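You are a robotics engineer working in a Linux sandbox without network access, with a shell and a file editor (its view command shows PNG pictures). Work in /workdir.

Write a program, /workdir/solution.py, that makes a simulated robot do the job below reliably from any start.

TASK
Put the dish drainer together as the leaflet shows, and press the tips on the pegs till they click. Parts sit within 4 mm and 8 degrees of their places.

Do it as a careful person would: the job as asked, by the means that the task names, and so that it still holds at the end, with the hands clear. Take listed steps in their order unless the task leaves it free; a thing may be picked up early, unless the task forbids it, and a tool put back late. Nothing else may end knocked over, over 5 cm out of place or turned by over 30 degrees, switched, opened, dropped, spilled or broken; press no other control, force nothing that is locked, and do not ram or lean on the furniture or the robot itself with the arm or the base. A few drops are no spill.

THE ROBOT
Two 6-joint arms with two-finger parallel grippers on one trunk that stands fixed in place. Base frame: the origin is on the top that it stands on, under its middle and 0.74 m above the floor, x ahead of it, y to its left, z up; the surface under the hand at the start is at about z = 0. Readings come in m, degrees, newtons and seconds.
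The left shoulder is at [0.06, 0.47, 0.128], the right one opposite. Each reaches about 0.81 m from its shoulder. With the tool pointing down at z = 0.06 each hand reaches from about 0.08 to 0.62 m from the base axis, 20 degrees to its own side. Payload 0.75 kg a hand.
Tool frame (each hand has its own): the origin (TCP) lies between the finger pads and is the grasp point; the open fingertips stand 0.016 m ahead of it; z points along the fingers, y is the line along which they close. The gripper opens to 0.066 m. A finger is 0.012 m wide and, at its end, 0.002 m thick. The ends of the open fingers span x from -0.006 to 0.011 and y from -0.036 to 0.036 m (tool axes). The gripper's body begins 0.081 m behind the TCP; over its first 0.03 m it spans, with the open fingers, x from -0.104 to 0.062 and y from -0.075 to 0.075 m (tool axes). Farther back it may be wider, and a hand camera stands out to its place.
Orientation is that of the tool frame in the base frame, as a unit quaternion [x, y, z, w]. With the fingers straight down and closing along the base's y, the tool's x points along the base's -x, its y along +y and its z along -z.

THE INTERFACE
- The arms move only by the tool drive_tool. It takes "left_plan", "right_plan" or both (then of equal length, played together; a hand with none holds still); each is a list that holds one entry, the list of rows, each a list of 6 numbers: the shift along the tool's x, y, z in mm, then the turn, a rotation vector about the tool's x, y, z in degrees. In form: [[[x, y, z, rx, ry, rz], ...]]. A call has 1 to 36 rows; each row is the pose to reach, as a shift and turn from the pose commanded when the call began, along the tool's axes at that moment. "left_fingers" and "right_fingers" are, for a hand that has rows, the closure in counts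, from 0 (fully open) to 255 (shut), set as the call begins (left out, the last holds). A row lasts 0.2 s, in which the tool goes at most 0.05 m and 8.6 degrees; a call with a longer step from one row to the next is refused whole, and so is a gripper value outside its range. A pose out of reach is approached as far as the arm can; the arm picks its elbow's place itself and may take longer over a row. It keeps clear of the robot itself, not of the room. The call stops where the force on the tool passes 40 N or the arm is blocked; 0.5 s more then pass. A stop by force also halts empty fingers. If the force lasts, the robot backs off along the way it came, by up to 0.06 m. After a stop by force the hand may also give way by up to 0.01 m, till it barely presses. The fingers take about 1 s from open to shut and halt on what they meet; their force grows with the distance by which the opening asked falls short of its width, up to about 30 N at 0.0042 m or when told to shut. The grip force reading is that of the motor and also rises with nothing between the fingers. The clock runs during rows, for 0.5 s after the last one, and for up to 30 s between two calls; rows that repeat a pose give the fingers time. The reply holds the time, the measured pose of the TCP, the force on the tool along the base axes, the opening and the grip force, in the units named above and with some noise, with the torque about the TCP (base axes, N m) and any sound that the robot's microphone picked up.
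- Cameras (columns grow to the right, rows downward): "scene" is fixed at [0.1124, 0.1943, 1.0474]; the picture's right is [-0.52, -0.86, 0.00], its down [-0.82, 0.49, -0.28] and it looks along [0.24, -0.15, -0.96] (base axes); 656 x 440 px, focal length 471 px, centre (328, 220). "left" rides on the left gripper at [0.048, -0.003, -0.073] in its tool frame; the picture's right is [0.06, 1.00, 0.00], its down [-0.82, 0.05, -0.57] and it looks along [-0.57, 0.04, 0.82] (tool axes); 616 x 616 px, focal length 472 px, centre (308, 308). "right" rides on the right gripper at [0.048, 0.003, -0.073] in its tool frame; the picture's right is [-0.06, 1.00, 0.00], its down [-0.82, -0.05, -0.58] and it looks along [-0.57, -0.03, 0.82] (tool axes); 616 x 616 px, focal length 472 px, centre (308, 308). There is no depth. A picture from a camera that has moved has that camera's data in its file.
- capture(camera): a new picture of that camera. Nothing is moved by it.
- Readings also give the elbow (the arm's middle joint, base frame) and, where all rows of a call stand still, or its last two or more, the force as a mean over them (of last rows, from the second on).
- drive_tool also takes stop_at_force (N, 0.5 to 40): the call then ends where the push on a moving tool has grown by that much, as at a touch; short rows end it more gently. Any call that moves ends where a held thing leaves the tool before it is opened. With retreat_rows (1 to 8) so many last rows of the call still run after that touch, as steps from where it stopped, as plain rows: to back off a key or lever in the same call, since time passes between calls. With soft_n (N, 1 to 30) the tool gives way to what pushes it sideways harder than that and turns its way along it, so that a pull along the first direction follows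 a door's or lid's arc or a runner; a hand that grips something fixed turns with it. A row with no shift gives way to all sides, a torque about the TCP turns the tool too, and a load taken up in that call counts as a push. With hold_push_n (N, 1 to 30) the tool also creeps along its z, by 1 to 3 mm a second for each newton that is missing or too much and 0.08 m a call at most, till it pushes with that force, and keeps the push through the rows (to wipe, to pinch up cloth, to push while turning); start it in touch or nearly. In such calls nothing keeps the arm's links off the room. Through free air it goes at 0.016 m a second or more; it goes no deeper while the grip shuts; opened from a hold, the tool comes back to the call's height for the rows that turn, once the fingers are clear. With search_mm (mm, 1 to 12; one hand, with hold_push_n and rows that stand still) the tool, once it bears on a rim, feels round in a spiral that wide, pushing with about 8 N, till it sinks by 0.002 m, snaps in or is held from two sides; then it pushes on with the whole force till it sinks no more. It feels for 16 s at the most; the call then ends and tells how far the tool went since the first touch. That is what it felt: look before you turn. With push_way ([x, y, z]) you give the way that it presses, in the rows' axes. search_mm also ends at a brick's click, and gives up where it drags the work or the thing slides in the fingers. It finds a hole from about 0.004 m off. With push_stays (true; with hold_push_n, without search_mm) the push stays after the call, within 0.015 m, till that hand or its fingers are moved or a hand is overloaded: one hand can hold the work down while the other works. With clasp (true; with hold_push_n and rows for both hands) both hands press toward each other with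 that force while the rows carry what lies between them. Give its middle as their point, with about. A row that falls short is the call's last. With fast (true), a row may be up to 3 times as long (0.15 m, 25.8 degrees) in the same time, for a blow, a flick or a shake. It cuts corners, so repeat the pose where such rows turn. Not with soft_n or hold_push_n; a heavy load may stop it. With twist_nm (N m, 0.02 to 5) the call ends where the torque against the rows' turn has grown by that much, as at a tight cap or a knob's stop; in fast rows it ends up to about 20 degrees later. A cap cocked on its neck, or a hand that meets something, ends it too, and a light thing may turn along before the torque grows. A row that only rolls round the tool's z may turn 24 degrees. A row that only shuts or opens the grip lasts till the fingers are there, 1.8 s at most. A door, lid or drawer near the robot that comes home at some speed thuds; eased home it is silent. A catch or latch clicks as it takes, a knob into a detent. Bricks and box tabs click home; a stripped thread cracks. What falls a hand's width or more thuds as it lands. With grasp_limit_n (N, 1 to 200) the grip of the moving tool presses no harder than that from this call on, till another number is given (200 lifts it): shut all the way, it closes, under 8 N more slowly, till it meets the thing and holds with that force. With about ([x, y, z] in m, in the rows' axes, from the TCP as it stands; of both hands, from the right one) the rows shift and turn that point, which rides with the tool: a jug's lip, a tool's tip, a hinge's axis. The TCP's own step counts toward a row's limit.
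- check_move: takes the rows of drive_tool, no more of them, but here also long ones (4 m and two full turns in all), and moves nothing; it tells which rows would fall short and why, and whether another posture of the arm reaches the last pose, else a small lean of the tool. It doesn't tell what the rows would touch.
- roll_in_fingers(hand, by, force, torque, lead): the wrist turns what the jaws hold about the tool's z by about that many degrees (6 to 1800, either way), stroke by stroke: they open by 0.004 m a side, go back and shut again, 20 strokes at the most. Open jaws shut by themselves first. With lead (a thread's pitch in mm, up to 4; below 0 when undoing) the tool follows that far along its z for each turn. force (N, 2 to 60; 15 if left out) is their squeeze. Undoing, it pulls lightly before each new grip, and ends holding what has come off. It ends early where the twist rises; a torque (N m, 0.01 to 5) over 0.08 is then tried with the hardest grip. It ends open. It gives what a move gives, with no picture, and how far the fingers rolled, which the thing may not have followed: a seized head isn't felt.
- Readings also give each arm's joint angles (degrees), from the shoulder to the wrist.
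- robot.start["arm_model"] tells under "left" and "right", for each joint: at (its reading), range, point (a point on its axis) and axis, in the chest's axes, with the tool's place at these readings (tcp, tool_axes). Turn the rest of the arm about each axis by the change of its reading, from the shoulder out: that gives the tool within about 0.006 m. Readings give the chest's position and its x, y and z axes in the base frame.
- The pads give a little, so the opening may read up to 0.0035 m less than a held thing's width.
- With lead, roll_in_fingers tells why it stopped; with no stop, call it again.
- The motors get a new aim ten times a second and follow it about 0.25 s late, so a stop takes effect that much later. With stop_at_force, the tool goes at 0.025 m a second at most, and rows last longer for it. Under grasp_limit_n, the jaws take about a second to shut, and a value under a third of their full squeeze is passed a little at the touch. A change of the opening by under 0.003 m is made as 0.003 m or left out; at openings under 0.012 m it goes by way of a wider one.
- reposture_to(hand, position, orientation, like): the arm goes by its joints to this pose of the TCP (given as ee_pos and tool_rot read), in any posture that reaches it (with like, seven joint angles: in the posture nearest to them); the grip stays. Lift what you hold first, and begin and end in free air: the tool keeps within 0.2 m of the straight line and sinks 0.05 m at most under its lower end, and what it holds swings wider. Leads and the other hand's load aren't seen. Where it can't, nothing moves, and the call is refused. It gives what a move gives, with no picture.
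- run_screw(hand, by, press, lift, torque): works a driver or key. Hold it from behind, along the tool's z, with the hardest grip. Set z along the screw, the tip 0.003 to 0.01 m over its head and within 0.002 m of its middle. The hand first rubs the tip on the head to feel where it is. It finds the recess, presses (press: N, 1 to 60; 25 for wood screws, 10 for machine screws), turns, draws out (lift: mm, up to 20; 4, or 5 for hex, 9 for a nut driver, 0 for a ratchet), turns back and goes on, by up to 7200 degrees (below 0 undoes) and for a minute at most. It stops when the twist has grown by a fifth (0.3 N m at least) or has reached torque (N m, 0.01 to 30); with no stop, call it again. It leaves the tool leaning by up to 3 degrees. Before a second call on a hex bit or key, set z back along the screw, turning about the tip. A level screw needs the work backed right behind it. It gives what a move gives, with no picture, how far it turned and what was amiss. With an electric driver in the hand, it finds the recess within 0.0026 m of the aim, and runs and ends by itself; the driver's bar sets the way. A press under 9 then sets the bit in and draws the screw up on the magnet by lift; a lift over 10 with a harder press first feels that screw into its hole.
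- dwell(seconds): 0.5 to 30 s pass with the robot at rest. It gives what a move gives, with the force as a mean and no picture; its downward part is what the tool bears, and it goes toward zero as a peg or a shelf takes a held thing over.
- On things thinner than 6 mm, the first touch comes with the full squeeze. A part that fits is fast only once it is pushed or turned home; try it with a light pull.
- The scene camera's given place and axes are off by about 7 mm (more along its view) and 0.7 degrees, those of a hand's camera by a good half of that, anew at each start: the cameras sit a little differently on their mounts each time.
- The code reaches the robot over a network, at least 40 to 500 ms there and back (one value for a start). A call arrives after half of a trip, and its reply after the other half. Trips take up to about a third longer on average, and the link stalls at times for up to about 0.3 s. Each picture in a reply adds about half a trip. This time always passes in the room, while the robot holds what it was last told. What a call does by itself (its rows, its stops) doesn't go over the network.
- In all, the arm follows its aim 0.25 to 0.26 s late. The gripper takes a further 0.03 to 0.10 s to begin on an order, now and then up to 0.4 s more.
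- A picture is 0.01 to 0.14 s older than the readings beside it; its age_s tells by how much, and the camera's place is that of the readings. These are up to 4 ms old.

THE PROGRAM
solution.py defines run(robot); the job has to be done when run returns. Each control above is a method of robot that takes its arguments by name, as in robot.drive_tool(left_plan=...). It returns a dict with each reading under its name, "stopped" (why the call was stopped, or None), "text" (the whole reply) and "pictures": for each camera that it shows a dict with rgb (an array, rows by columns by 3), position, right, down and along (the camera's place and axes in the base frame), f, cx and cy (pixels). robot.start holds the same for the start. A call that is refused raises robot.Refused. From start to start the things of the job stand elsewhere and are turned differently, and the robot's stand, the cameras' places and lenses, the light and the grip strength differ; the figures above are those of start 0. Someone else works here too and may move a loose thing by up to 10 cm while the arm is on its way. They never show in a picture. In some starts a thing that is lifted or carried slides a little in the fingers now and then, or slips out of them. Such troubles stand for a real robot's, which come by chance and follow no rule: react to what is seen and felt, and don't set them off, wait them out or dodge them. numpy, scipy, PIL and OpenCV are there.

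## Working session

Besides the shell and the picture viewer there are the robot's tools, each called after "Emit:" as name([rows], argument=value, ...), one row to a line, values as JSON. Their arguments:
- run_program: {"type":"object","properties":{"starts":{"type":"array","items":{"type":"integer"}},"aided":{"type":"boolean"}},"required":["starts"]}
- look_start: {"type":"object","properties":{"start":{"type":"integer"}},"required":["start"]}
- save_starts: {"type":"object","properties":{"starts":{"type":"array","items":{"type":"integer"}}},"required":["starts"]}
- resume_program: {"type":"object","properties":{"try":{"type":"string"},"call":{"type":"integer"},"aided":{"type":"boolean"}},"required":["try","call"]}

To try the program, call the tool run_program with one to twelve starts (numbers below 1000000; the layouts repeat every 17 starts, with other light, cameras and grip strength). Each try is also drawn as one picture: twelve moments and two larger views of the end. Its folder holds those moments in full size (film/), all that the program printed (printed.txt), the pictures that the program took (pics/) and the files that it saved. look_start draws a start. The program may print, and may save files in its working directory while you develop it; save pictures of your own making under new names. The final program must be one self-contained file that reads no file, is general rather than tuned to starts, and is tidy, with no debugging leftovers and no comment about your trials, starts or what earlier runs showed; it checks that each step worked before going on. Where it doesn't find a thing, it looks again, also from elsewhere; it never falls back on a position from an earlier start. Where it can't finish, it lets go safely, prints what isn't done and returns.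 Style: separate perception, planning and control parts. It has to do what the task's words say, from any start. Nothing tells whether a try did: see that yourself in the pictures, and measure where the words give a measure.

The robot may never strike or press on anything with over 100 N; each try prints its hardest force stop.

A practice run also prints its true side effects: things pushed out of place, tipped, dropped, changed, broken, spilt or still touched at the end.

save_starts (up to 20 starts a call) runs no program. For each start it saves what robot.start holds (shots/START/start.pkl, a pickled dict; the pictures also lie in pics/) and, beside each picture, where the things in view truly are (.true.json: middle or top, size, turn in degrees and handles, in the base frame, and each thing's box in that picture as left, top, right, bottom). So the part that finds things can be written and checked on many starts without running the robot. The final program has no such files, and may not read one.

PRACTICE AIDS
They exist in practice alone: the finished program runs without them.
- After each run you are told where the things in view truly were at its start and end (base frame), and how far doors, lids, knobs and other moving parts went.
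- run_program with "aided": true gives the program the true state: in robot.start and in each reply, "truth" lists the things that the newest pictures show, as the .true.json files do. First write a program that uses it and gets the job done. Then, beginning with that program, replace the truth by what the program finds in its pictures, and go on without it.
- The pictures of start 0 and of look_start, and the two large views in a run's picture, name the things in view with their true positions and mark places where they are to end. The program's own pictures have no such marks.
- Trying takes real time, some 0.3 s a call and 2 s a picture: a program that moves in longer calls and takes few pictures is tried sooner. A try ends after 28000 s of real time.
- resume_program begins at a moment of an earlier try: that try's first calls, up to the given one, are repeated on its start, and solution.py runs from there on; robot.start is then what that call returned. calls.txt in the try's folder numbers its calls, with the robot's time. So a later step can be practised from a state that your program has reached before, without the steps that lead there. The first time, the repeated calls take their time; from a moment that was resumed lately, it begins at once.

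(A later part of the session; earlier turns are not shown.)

View /workdir/v/c.png

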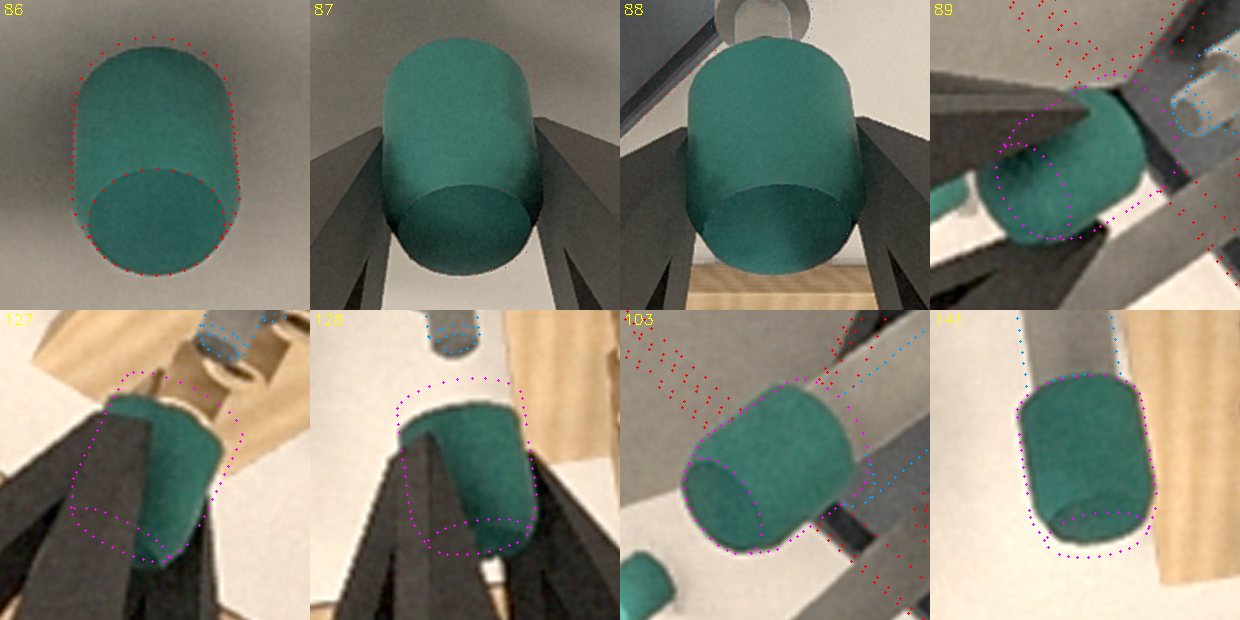

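View /workdir/v/b.png

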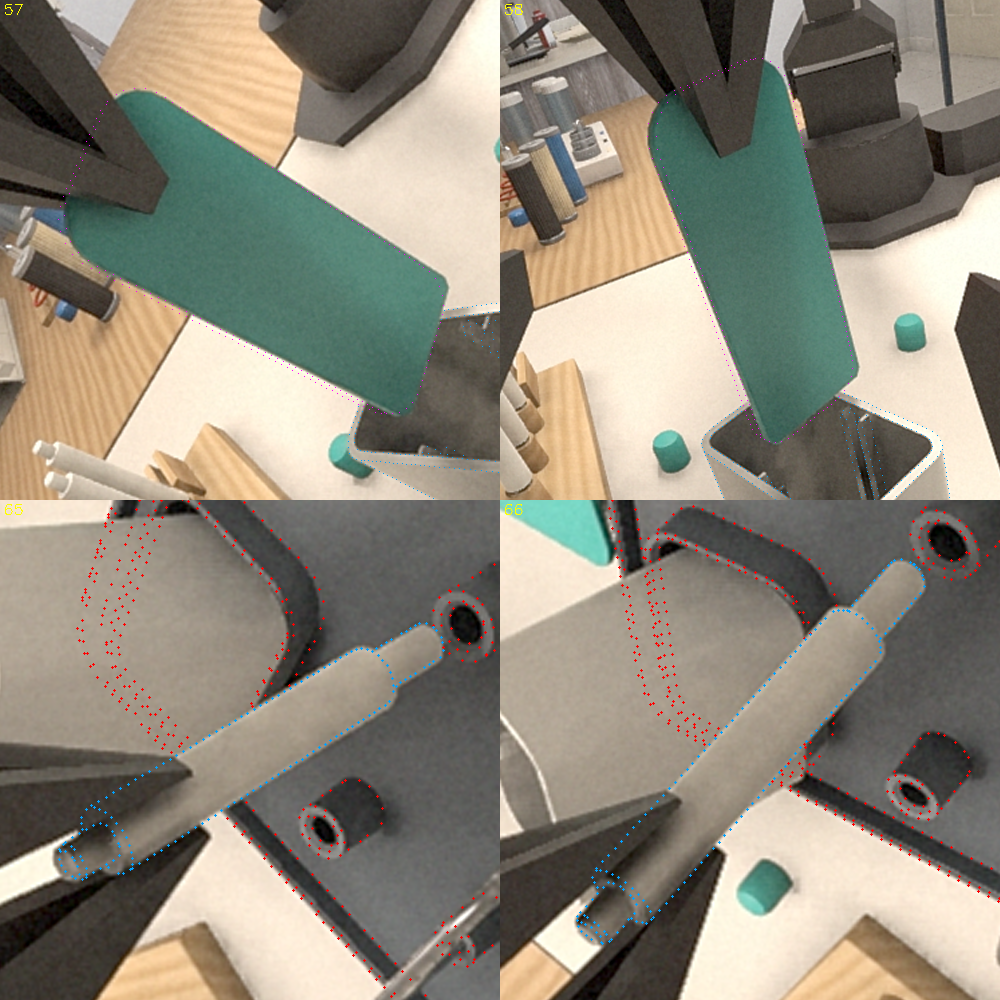

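```bash
cd /workdir; ls; ls src dev runs; wc -l src/*.py
```

```text
__pycache__
build.sh
dev
pics
runs
shots
solution.py
src
start0
v
dev:
a1.py
a2.py
a3.py
a4.py
b0.pkl
b1.pkl
b2.pkl
b3.pkl
b4.pkl
cal.pkl
cal2.pkl
e1.py
e2.py
e3.py
f1.py
harness.py
kin.py
lib.py
m1.py
m2.py
m3.py
m4.py
m5.py
m6.py
m7.py
m8.py
meas.py
mont.py
see.py
shapes0.py
t1.py
t10.py
t11.py
t2.py
t3.py
t4.py
t5.py
t6.py
t7.py
t8.py
t9.py
u.py
xlib.py

runs:
002_start0
003_start0
004_start0
005_start0
006_start0
006_start4
006_start7
007_start4
008_start0
009_start0

src:
a1_geometry.py
a2_linkage.py
b_shapes.py
c_vision.py
d_belief.py
e_world.py
g_planner.py
h_grasps.py
i_arm.py
j_job.py
   97 src/a1_geometry.py
   69 src/a2_linkage.py
  332 src/b_shapes.py
  209 src/c_vision.py
   94 src/d_belief.py
  115 src/e_world.py
  140 src/g_planner.py
  101 src/h_grasps.py
   99 src/i_arm.py
  128 src/j_job.py
 1384 total
```

```bash
cd /workdir; cat src/a1_geometry.py src/a2_linkage.py src/b_shapes.py
```

```text
import copy

import numpy as np
import cv2
from scipy.spatial.transform import Rotation

MM = 0.001
UP = np.array([0.0, 0.0, 1.0])


# ======================================================================================
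# Geometry: poses are 4 x 4 matrices; small motions are (shift, rotation vector).
# ======================================================================================

def pose(position=(0, 0, 0), rotation=None):
    T = np.eye(4)
    T[:3, 3] = position
    if rotation is not None:
        T[:3, :3] = rotation
    return T


def turn(vector):
    return cv2.Rodrigues(np.asarray(vector, float))[0]


def turn_vector(R):
    return Rotation.from_matrix(R[..., :3, :3]).as_rotvec()


def from_axes(axes):
    return Rotation.from_matrix(np.array(axes, float).T).as_matrix()


def spin(axis, degrees):
    return pose(rotation=turn(np.eye(3)['xyz'.index(axis)] * np.radians(degrees)))


def upright(x, y, yaw=0.0, z=0.0):
    return pose((x, y, z)) @ spin('z', yaw)


def yaw_of(T):
    return np.degrees(np.arctan2(T[1, 0], T[0, 0]))


def lean_of(T):
    return np.degrees(np.arccos(np.clip(T[2, 2], -1, 1)))


def inverse(T):
    return pose(-T[:3, :3].T @ T[:3, 3], T[:3, :3].T)


def apply(T, points):
    return np.asarray(points) @ T[:3, :3].T + T[:3, 3]


def motion(step):
    return pose(step[:3], turn(step[3:]))


def step_of(T):
    return np.r_[T[:3, 3], turn_vector(T)]


def cross_matrix(v):
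    return np.array([[0, -v[2], v[1]], [v[2], 0, -v[0]], [-v[1], v[0], 0]])


def adjoint(T):
    """Carries a small motion given in T's own frame into the frame that T is given in."""
    A = np.zeros((6, 6))
    A[:3, :3] = A[3:, 3:] = T[:3, :3]
    A[:3, 3:] = cross_matrix(T[:3, 3]) @ T[:3, :3]
    return A


def unit(v):
    v = np.asarray(v, float)
    return v / np.maximum(np.linalg.norm(v, axis=-1, keepdims=True), 1e-12)


def spread(shift_mm, turn_degrees, pivot=(0, 0, 0)):
    """Covariance of a pose from its standard deviations; the turns are about the pivot."""
    sigma = np.r_[np.broadcast_to(shift_mm, 3) * MM, np.radians(np.broadcast_to(turn_degrees, 3))]
    carry = adjoint(pose(pivot))
    return carry @ np.diag(sigma ** 2) @ carry.T


def flat_spread(shift_mm, turn_degrees):
    """Covariance of a thing that stands on the table."""
    return spread((shift_mm, shift_mm, 0.4), (0.1, 0.1, max(turn_degrees, 0.01)))


def raised(T, height):
    return pose((0, 0, height)) @ T


def about(axis, angles):
    """Turns about one axis (0, 1 or 2) as poses, for an array of angles."""
    T = np.zeros(np.shape(angles) + (4, 4))
    i, j = (axis + 1) % 3, (axis + 2) % 3
    T[..., axis, axis] = T[..., 3, 3] = 1
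    T[..., i, i] = T[..., j, j] = np.cos(angles)
    T[..., j, i] = np.sin(angles)
    T[..., i, j] = -T[..., j, i]
    return T


class Linkage:
    """An arm's kinematics, from the robot's model of it: waist, shoulder, elbow and a ball wrist."""

    AXES = (2, 1, 1, 0, 1, 0)
    FLANGE = spin('y', 90)

    def __init__(self, model, chest):
        at, limits, points, axes = (np.array(model[key], float)[[0, 1, 3, 4, 5, 6]]
                                    for key in ('at', 'range', 'point', 'axis'))
        self.shoulder, elbow, wrist = apply(chest, points[[1, 2, 4]])
        self.first_tool = chest @ pose(model['tcp'], from_axes(model['tool_axes']))
        self.lengths = np.linalg.norm(np.diff([self.shoulder, elbow, wrist, self.first_tool[:3, 3]], axis=0), axis=1)
        self.links = [pose((length, 0, 0)) for length in (0, *self.lengths[:2], 0, self.lengths[2], 0)]
        self.limits = np.tile([-np.pi, np.pi], (6, 1))
        q = min((self.solve(self.first_tool, way) for way in (1, -1)),
                key=lambda q: np.linalg.norm(self.frames(q)[1][:3, 3] - elbow))
        signs = np.sign((self.jacobian(q)[3:].T * (axes @ chest[:3, :3].T)).sum(1))
        limits = np.sort(q[:, None] + signs[:, None] * np.radians(limits - at[:, None]))
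        self.limits = limits - 2 * np.pi * np.round(limits.mean(1, keepdims=True) / (2 * np.pi))

    def frames(self, q):
        """The frame at the far end of each joint's link; x runs along the link."""
        T, frames = pose(self.shoulder), []
        for k, axis in enumerate(self.AXES):
            T = T @ about(axis, q[..., k]) @ self.links[k]
            frames.append(T)
        return frames

    def tool(self, q):
        return self.frames(q)[-1] @ self.FLANGE

    def jacobian(self, q):
        """The tool's shift and turn along the base's axes for a turn of each joint."""
        frames = self.frames(q)
        axes = np.array([T[:3, axis] for T, axis in zip(frames, self.AXES)])
        pivots = np.array([self.shoulder] + [T[:3, 3] for T in frames[:-1]])
        return np.vstack([np.cross(axes, frames[-1][:3, 3] - pivots).T, axes.T])

    def solve(self, T, elbow_way=1):
        """The joint angles, elbow up, for one tool pose or many; too far a pose gives a straight arm."""
        upper, fore, hand = self.lengths
        w = T[..., :3, 3] - hand * T[..., :3, 2] - self.shoulder
        bend = elbow_way * np.arccos(np.clip(((w ** 2).sum(-1) - upper ** 2 - fore ** 2) / (2 * upper * fore), -1, 1))
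        waist = np.arctan2(w[..., 1], w[..., 0])
        lift = (-np.arctan2(w[..., 2], np.hypot(w[..., 0], w[..., 1]))
                - np.arctan2(fore * np.sin(bend), upper + fore * np.cos(bend)))
        R = np.swapaxes(about(2, waist) @ about(1, lift + bend), -1, -2) @ T @ self.FLANGE.T
        q = np.stack([waist, lift, bend, np.arctan2(R[..., 1, 0], -R[..., 2, 0]),
                      np.arccos(np.clip(R[..., 0, 0], -1, 1)), np.arctan2(R[..., 0, 1], R[..., 0, 2])], -1)
        middle = self.limits.mean(1)
        return (q - middle + np.pi) % (2 * np.pi) - np.pi + middle

    def room(self, q):
        """How far the nearest joint is from its end, from a straight elbow or from a straight wrist."""
        ends = np.minimum(q - self.limits[:, 0], self.limits[:, 1] - q).min(-1)
        return np.minimum(ends, np.minimum(q[..., 2] - np.radians(16), q[..., 4] - np.radians(12)))


# ======================================================================================
# Shapes: the parts as lofted surfaces (sizes in mm), with their edges and what they hide.
# ======================================================================================

# How a surface differs from what lies behind it: a direction in RGB for faces that look up,
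# one for walls, and the weight of a plain step in brightness of either sign.
GREY = np.ones(3) / 3
TEAL_HUE = np.array([-0.9, 0.5, 0.4])
WOOD_HUE = np.array([0.7, 0.0, -0.7])
LOOKS = {
    'plain': (0 * GREY, 0 * GREY, 1.0),
    'dark': (-0.8 * GREY, -0.8 * GREY, 0.2),
    'boss': (0.7 * GREY, -0.7 * GREY, 0.3),
    'teal': (TEAL_HUE, TEAL_HUE, 0.1),
    'wood': (WOOD_HUE, WOOD_HUE, 0.5),
}


def circle(radius, z, centre=(0, 0), n=28):
    a = np.linspace(0, 2 * np.pi, n, endpoint=False)
    return np.c_[centre[0] + radius * np.cos(a), centre[1] + radius * np.sin(a), np.full(n, z)]


def rounded(length, width, radius, z, centre=(0, 0), n=7):
    corners = []
    for k, (sx, sy) in enumerate(((1, 1), (-1, 1), (-1, -1), (1, -1))):
        a = (k + (np.linspace(0, 1, n) if n > 1 else np.array([0.5]))) * np.pi / 2
        corners.append(np.c_[centre[0] + sx * (length / 2 - radius) + radius * np.cos(a),
                             centre[1] + sy * (width / 2 - radius) + radius * np.sin(a), np.full(n, z)])
    return np.vstack(corners)


class Loft:
    """A surface through closed rings that run anticlockwise about the way from one ring to the next."""

    def __init__(self, rings, look='plain', pitch=2.0):
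        V = np.array(rings, float) * MM
        W = np.roll(V, -1, 1)
        quads = np.stack([V[:-1], W[:-1], W[1:], V[1:]], 2)
        normals = unit(np.cross(quads[:, :, 2] - quads[:, :, 0], quads[:, :, 3] - quads[:, :, 1]))
        self.vertices, self.quads, self.normals = V.reshape(-1, 3), quads.reshape(-1, 4, 3), normals.reshape(-1, 3)
        start = np.vstack([V[1:-1].reshape(-1, 3), V[:-1].reshape(-1, 3)])
        way = np.vstack([W[1:-1].reshape(-1, 3), V[1:].reshape(-1, 3)]) - start
        left = np.vstack([normals[1:].reshape(-1, 3), np.roll(normals, 1, 1).reshape(-1, 3)])
        right = np.vstack([normals[:-1].reshape(-1, 3), self.normals])
        length = np.linalg.norm(way, axis=1)
        count = np.where(length > 1e-4, np.maximum(1, np.round(length / (pitch * MM))), 0).astype(int)
        i = np.repeat(np.arange(len(way)), count)
        share = (np.arange(len(i)) - np.repeat(np.cumsum(count) - count, count) + 0.5) / count[i]
        self.points, self.tangents = start[i] + share[:, None] * way[i], unit(way[i])
        self.left, self.right, self.span = left[i], right[i], length[i] / count[i]
        self.sharp = (self.left * self.right).sum(1) < np.cos(np.radians(25))
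        self.convex = (np.cross(self.left, self.right) * self.tangents).sum(1) > 0
        self.top_hue, self.wall_hue, self.unsigned = (np.repeat([v], len(i), 0) for v in LOOKS[look])

    def hides(self, M, Q):
        """Which of the points Q lie behind this surface, posed by M; all in a camera's frame."""
        V = apply(M, self.vertices)
        near = np.full(len(Q), V[:, 2].max() > 0.005)
        if V[:, 2].min() > 0.005:
            rays, bounds = Q[:, :2] / Q[:, 2:], V[:, :2] / V[:, 2:]
            near &= ((rays >= bounds.min(0)) & (rays <= bounds.max(0))).all(1)
        if near.any():
            C, n = apply(M, self.quads), self.normals @ M[:3, :3].T
            depth = (C[:, 0] * n).sum(1)
            C, n, depth = C[depth < -1e-9], n[depth < -1e-9], depth[depth < -1e-9]
            q = Q[near] - 1.2 * MM * unit(Q[near])
            hit = q @ n.T < depth
            for k in range(4):
                hit &= q @ np.cross(C[:, k], C[:, (k + 1) % 4]).T <= 1e-15
            near[near] = hit.any(1)
        return near


class Shape:
    def __init__(self, *lofts):
        self.lofts = lofts
        for name in 'vertices points tangents left right span sharp convex top_hue wall_hue unsigned'.split():
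            setattr(self, name, np.concatenate([getattr(loft, name) for loft in lofts]))
        self.middle = (self.vertices.min(0) + self.vertices.max(0)) / 2

    def hides(self, M, Q):
        hidden = np.zeros(len(Q), bool)
        for loft in self.lofts:
            hidden |= loft.hides(M, Q)
        return hidden

    def edges(self, M, up):
        """The outline and crease samples that face a camera, and how each should look.

        M takes the shape into the camera's frame; up is given in that frame."""
        ray = unit(inverse(M)[:3, 3] - self.points)
        a, b = (ray * self.left).sum(1), (ray * self.right).sum(1)
        outline = (a * b < 0) & self.convex
        i = np.flatnonzero(outline | (self.sharp & (a > 0.06) & (b > 0.06)))
        up = M[:3, :3].T @ up
        lit_left, lit_right, left_shows = self.left[i] @ up, self.right[i] @ up, a[i] > 0
        on_top = np.where(left_shows, lit_left, lit_right) > 0.5
        hue = np.where(on_top[:, None], self.top_hue[i], self.wall_hue[i]) * np.where(left_shows, -1, 1)[:, None]
        shading = np.sign(lit_right - lit_left) * (np.abs(lit_right - lit_left) > 0.25)
        hue = np.where(outline[i, None], hue, 0.65 * shading[:, None] * GREY)
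        return i, hue, np.where(outline[i], self.unsigned[i], 1 - 0.65 * np.abs(shading))


def lathe(profile, centre=(0, 0), look='plain', pitch=2.0):
    return Loft([circle(radius, z, centre) for radius, z in profile], look, pitch)


def walls(profile, length, width, radius, centre=(0, 0), look='plain', pitch=2.0):
    """A rounded rectangle drawn through (inset, z) steps; an inset of None closes the face."""
    n = 7 if radius else 1
    return Loft([rounded(0, 0, 0, z, centre, n) if inset is None else
                 rounded(length - 2 * inset, width - 2 * inset, max(radius - inset, 0) if radius else 0, z, centre, n)
                 for inset, z in profile], look, pitch)


HOOP_SOCKETS = [-125.0, -92.0, -59.0, -26.0]
HOOP_HALF_SPAN = 40.0
PEG_SOCKETS = [(30.0, 50.0), (30.0, -50.0), (110.0, -55.0)]
CUP_FRAME = (104.0, 38.0)
FLOOR_Z, SOCKET_Z, FRAME_Z = 14.0, 34.0, 28.0
HOLDER_Z, HOLDER_SOCKET_Z = 18.0, 42.0
HOLDER_HOOPS = [('low hoop', -60.0), ('tall hoop', -20.0), ('low hoop', 20.0), ('tall hoop', 60.0)]
HOLDER_PEGS = [-75.0, -30.0, 15.0]
HOLDER_DIVIDER = 64.0


def base_shape():
    rim = [(None, 0), (2, 0), (0, 2), (0, 21), (1, 22), (3.3, 22), (5, FLOOR_Z), (None, FLOOR_Z)]

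    def socket(outer, mouth, bore, centre):
        return lathe([(outer + 0.2, FLOOR_Z), (outer, FLOOR_Z), (outer, SOCKET_Z), (mouth, SOCKET_Z),
                      (bore, SOCKET_Z - 1.6), (bore, FLOOR_Z)], centre, 'boss')
    frame = [(-0.2, FLOOR_Z), (0, FLOOR_Z), (0, FRAME_Z), (2, FRAME_Z), (3.8, FRAME_Z - 2.1), (3.8, FLOOR_Z)]
    return Shape(walls(rim, 310, 200, 20, look='dark', pitch=4),
                 *[socket(7.65, 5.0, 3.43, (x, s * HOOP_HALF_SPAN)) for x in HOOP_SOCKETS for s in (1, -1)],
                 *[socket(9.55, 6.92, 5.35, centre) for centre in PEG_SOCKETS],
                 walls(frame, 63, 89, 14.6, CUP_FRAME, 'boss'))


def board(length, width):
    return walls([(None, 0), (0, 0), (0, HOLDER_Z), (None, HOLDER_Z)], length, width, 0, look='wood', pitch=3)


def holder_socket(foot, top, mouth, centre):
    return lathe([(foot + 0.2, HOLDER_Z), (foot, HOLDER_Z), (top, HOLDER_SOCKET_Z), (mouth, HOLDER_SOCKET_Z),
                  (mouth - 1.5, HOLDER_SOCKET_Z - 1.6), (mouth - 1.5, HOLDER_Z)], centre)


def hoop_holder_shape():
    return Shape(board(170, 120), *[holder_socket(8.3, 7.4, 4.9, (x, s * HOOP_HALF_SPAN))
                                    for _, x in HOLDER_HOOPS for s in (1, -1)])


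def peg_holder_shape():
    cheek = [(-0.2, HOLDER_Z), (0, HOLDER_Z), (0, HOLDER_SOCKET_Z), (None, HOLDER_SOCKET_Z)]
    return Shape(board(190, 80), *[holder_socket(10.3, 9.3, 6.9, (x, 0)) for x in HOLDER_PEGS],
                 *[walls(cheek, 52, 5.2, 0, (HOLDER_DIVIDER, s * 5.7)) for s in (1, -1)])


def hoop_path(height, radius=3.0, bend=18.0):
    """The wire's middle line as (y, z) with its direction."""
    path = [((HOOP_HALF_SPAN, 0.0), (0, 1))]
    for middle, first in ((HOOP_HALF_SPAN - bend, 0), (bend - HOOP_HALF_SPAN, 90)):
        for a in np.radians(first + np.linspace(0, 90, 8)):
            path.append(((middle + bend * np.cos(a), height - radius - bend + bend * np.sin(a)),
                         (-np.sin(a), np.cos(a))))
    return path + [((-HOOP_HALF_SPAN, 0.0), (0, -1))]


def hoop_shape(height):
    path = hoop_path(height)
    a = np.linspace(0, 2 * np.pi, 16, endpoint=False)[:, None]
    radii = [0] + [3.02] * len(path) + [0]
    return Shape(Loft([np.array([0, y, z]) + r * (np.cos(a) * [1, 0, 0] + np.sin(a) * [0, dz, -dy])
                       for ((y, z), (dy, dz)), r in zip(path[:1] + path + path[-1:], radii)]))


def peg_shape():
    return Shape(lathe([(0, 0), (4, 0), (5, 1), (5, 24), (7.5, 24), (7.5, 108), (4, 108), (4, 117), (3, 118), (0, 118)]))


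def tip_shape():
    return Shape(lathe([(0, 10), (4.3, 10), (4.3, 0), (10, 0), (10, 17.5), (8, 22), (0, 22)], look='teal', pitch=1.5))


def cup_shape():
    ribs = [walls([(0, 3), (0, 86), (None, 86)], 4, 3, 0, (sx * 21, sy * 4), pitch=4) for sx in (1, -1) for sy in (1, -1)]
    return Shape(walls([(None, 0), (0, 0), (0, 89), (3, 89), (3, 3), (None, 3)], 52, 80, 10), *ribs)


def divider_shape():
    face = rounded(44.5, 112, 11, 0)
    return Shape(Loft([np.c_[k * face[:, 0], np.full(len(face), y), k * face[:, 1] + 56]
                       for k, y in ((0, 2), (1, 2), (1, -2), (0, -2))], 'teal'))


LEAFLET_FACE = pose((0, -93 * MM, 3 * MM)) @ spin('x', 61)


def leaflet_shape():
    def plate(length, width, centre, low, high):
        steps = [(None, low), (0, low), (0, high), (None, high)]
        rings = [rounded(*((0, 0) if inset is None else (length, width)), 0, z, centre, 1) for inset, z in steps]
        return Loft([apply(LEAFLET_FACE, ring * MM) / MM for ring in rings], pitch=8)
    return Shape(plate(420, 297, (0, 148.5), -4, 0),
                 *[plate(130, 84, (131 * i, 51 + 85.5 * j), 0, 0.2) for i in (-1, 0, 1) for j in range(3)])


SHAPES = {'leaflet': leaflet_shape(), 'base': base_shape(), 'hoop holder': hoop_holder_shape(), 'peg holder': peg_holder_shape(),
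          'tall hoop': hoop_shape(108), 'low hoop': hoop_shape(71), 'peg': peg_shape(), 'tip': tip_shape(),
          'cup': cup_shape(), 'divider': divider_shape()}



# ======================================================================================
# Bodies: the same things and the robot as prisms and balls, for distances.
# ======================================================================================

class Prism:
    """A box between two corners (mm) whose upright edges may be rounded."""

    def __init__(self, low, high, radius=0.0, frame=np.eye(4)):
        low, high = np.array(low) * MM, np.array(high) * MM
        self.frame, self.half, self.radius = frame @ pose((low + high) / 2), (high - low) / 2, radius * MM
        self.corners = apply(self.frame, self.half * (2 * np.indices((2, 2, 2)).reshape(3, -1).T - 1))

    def distance(self, points):
        d = np.abs((points - self.frame[:3, 3]) @ self.frame[:3, :3]) - self.half + [self.radius, self.radius, 0]

        def joined(a, b):
            return np.hypot(np.maximum(a, 0), np.maximum(b, 0)) + np.minimum(np.maximum(a, b), 0)
        return joined(joined(d[:, 0], d[:, 1]) - self.radius, d[:, 2])

    def balls(self, least=0.003):
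        """Balls (x, y, z, radius) that about fill the box."""
        r = max(self.half.min(), least)
        ticks = [np.linspace(r - h, h - r, int(np.ceil(1.4 * (h - r) / r)) + 1) if h > r else [0.0] for h in self.half]
        centres = apply(self.frame, np.stack(np.meshgrid(*ticks), -1).reshape(-1, 3))
        return np.c_[centres, np.full(len(centres), r * (1.0 if self.radius else 1.2))]

    def loft(self):
        (x, y, z), ends = self.half / MM, ((0, -1), (2, -1), (2, 1), (0, 1))
        return Loft([apply(self.frame, rounded(k * x, k * y, 0, s * z, n=1) * MM) / MM for k, s in ends], pitch=50)


class Body:
    def __init__(self, *prisms):
        self.prisms = prisms
        corners = np.vstack([prism.corners for prism in prisms])
        self.low, self.high = corners.min(0), corners.max(0)

    def gaps(self, balls, far=0.06):
        """The gap of each ball, given in the body's frame, up to far."""
        gaps = np.full(balls.shape[:-1], far)
        near = (np.maximum(self.low - balls[..., :3], balls[..., :3] - self.high) < balls[..., 3:] + far).all(-1)
        if near.any():
            close = balls[near]
            gaps[near] = np.minimum(np.min([p.distance(close[:, :3]) for p in self.prisms], 0) - close[:, 3], far)
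        return gaps

    def balls(self, least=0.003):
        return np.vstack([prism.balls(least) for prism in self.prisms])


def moved(T, balls):
    """Balls carried by one pose or by each of many."""
    centres = balls[..., :3] @ np.swapaxes(T[..., :3, :3], -1, -2) + T[..., None, :3, 3]
    return np.concatenate([centres, np.broadcast_to(balls[..., 3:], centres.shape[:-1] + (1,))], -1)


def block(length, width, low, high, centre=(0, 0), radius=0.0):
    x, y = centre
    return Prism((x - length / 2, y - width / 2, low), (x + length / 2, y + width / 2, high), radius)


def post(radius, low, high, centre=(0, 0)):
    return block(2 * radius, 2 * radius, low, high, centre, radius)


def fence(length, width, wall, low, high, centre=(0, 0)):
    x, y = centre
    return [block(wall, width, low, high, (x + s * (length - wall) / 2, y)) for s in (1, -1)] + \
           [block(length, wall, low, high, (x, y + s * (width - wall) / 2)) for s in (1, -1)]


def hoop_body(height):
    return Body(block(6, 62, height - 6, height), *[post(3, 0, height - 12, (0, s * HOOP_HALF_SPAN)) for s in (1, -1)],
                *[block(6, 9, height - 13, height - 4, (0, s * 35)) for s in (1, -1)])


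BODIES = {
    'leaflet': Body(Prism((-215, -5, -20), (215, 302, 5), frame=LEAFLET_FACE), block(420, 130, 0, 110, (0, 35))),
    'base': Body(block(310, 200, 0, FLOOR_Z, radius=20), *fence(310, 200, 5, 0, 22),
                 *fence(63, 89, 4, FLOOR_Z, FRAME_Z, CUP_FRAME), *[post(9.6, 0, SOCKET_Z, at) for at in PEG_SOCKETS],
                 *[post(7.7, 0, SOCKET_Z, (x, s * HOOP_HALF_SPAN)) for x in HOOP_SOCKETS for s in (1, -1)]),
    'hoop holder': Body(block(170, 120, 0, HOLDER_Z), *[post(8.3, 0, HOLDER_SOCKET_Z, (x, s * HOOP_HALF_SPAN))
                                                        for _, x in HOLDER_HOOPS for s in (1, -1)]),
    'peg holder': Body(block(190, 80, 0, HOLDER_Z), block(52, 17, 0, HOLDER_SOCKET_Z, (HOLDER_DIVIDER, 0)),
                       *[post(10.3, 0, HOLDER_SOCKET_Z, (x, 0)) for x in HOLDER_PEGS]),
    'tall hoop': hoop_body(108), 'low hoop': hoop_body(71),
    'peg': Body(post(7.5, 0, 118)), 'tip': Body(post(10, 0, 22)), 'divider': Body(block(44.5, 4, 0, 112)),
    'cup': Body(*fence(52, 80, 3, 0, 89), block(52, 80, 0, 3)),
}

# The robot: upper arm and forearm in their links' frames, the hand without its fingers in the tool's.
UPPER_ARM = Body(Prism((-300, -42, -32), (30, 42, 72)))
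FOREARM = Body(Prism((-320, -38, -32), (20, 38, 32)))
PALM = Body(Prism((-21, -76, -99), (21, 76, -74)), Prism((-38, -36, -180), (24, 36, -98)),
            Prism((38, -9, -96), (58, 9, -76)), Prism((-107, -30, -135), (-58, 30, -96)))
SHOULDER_STAND = Body(post(62, -128, 25), block(260, 200, -128, -106, (-40, 0), 40))
TRUNK = Body(post(55, 0, 70), post(35, 0, 1200))
BEYOND_TABLE = Body(*[block(2000, 600, 0, 220, (0, s * 990)) for s in (1, -1)])

# A finger as sections along the tool's z: z, x from, x to, y from and y to, counted from its tip's face.
FINGER = np.array([[15.5, -1, 9.3, 0, 1.6], [-38, -16, 22, 4, 21], [-44, -18, 29, 4.5, 27], [-74, -21, 24, 7, 29]])
PAD_X, FINGERTIP_Z, FULL_GAP = 4.0 * MM, 15.5 * MM, 66 * MM


def finger_rings(gap, side, sections=FINGER):
    return np.array([[(x, side * (gap / 2 / MM + y), z) for x, y in ((x0, y0), (x0, y1), (x1, y1), (x1, y0))[::side]]
                     for z, x0, x1, y0, y1 in sections])


def finger_balls(gap):
    levels = np.array([15.5, 11, 6, 0, -7, -15, -24, -34, -44, -54, -64])
    sections = np.array([np.interp(-levels, -FINGER[:, 0], column) for column in FINGER.T]).T
    rings = np.vstack([finger_rings(gap, side, sections) for side in (1, -1)])
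    points = np.concatenate([rings, (rings + rings[:, ::-1])[:, :2] / 2], 1).reshape(-1, 3) * MM
    return np.c_[points, 0.5 * MM + 0.02 * (FINGERTIP_Z - points[:, 2])]
```

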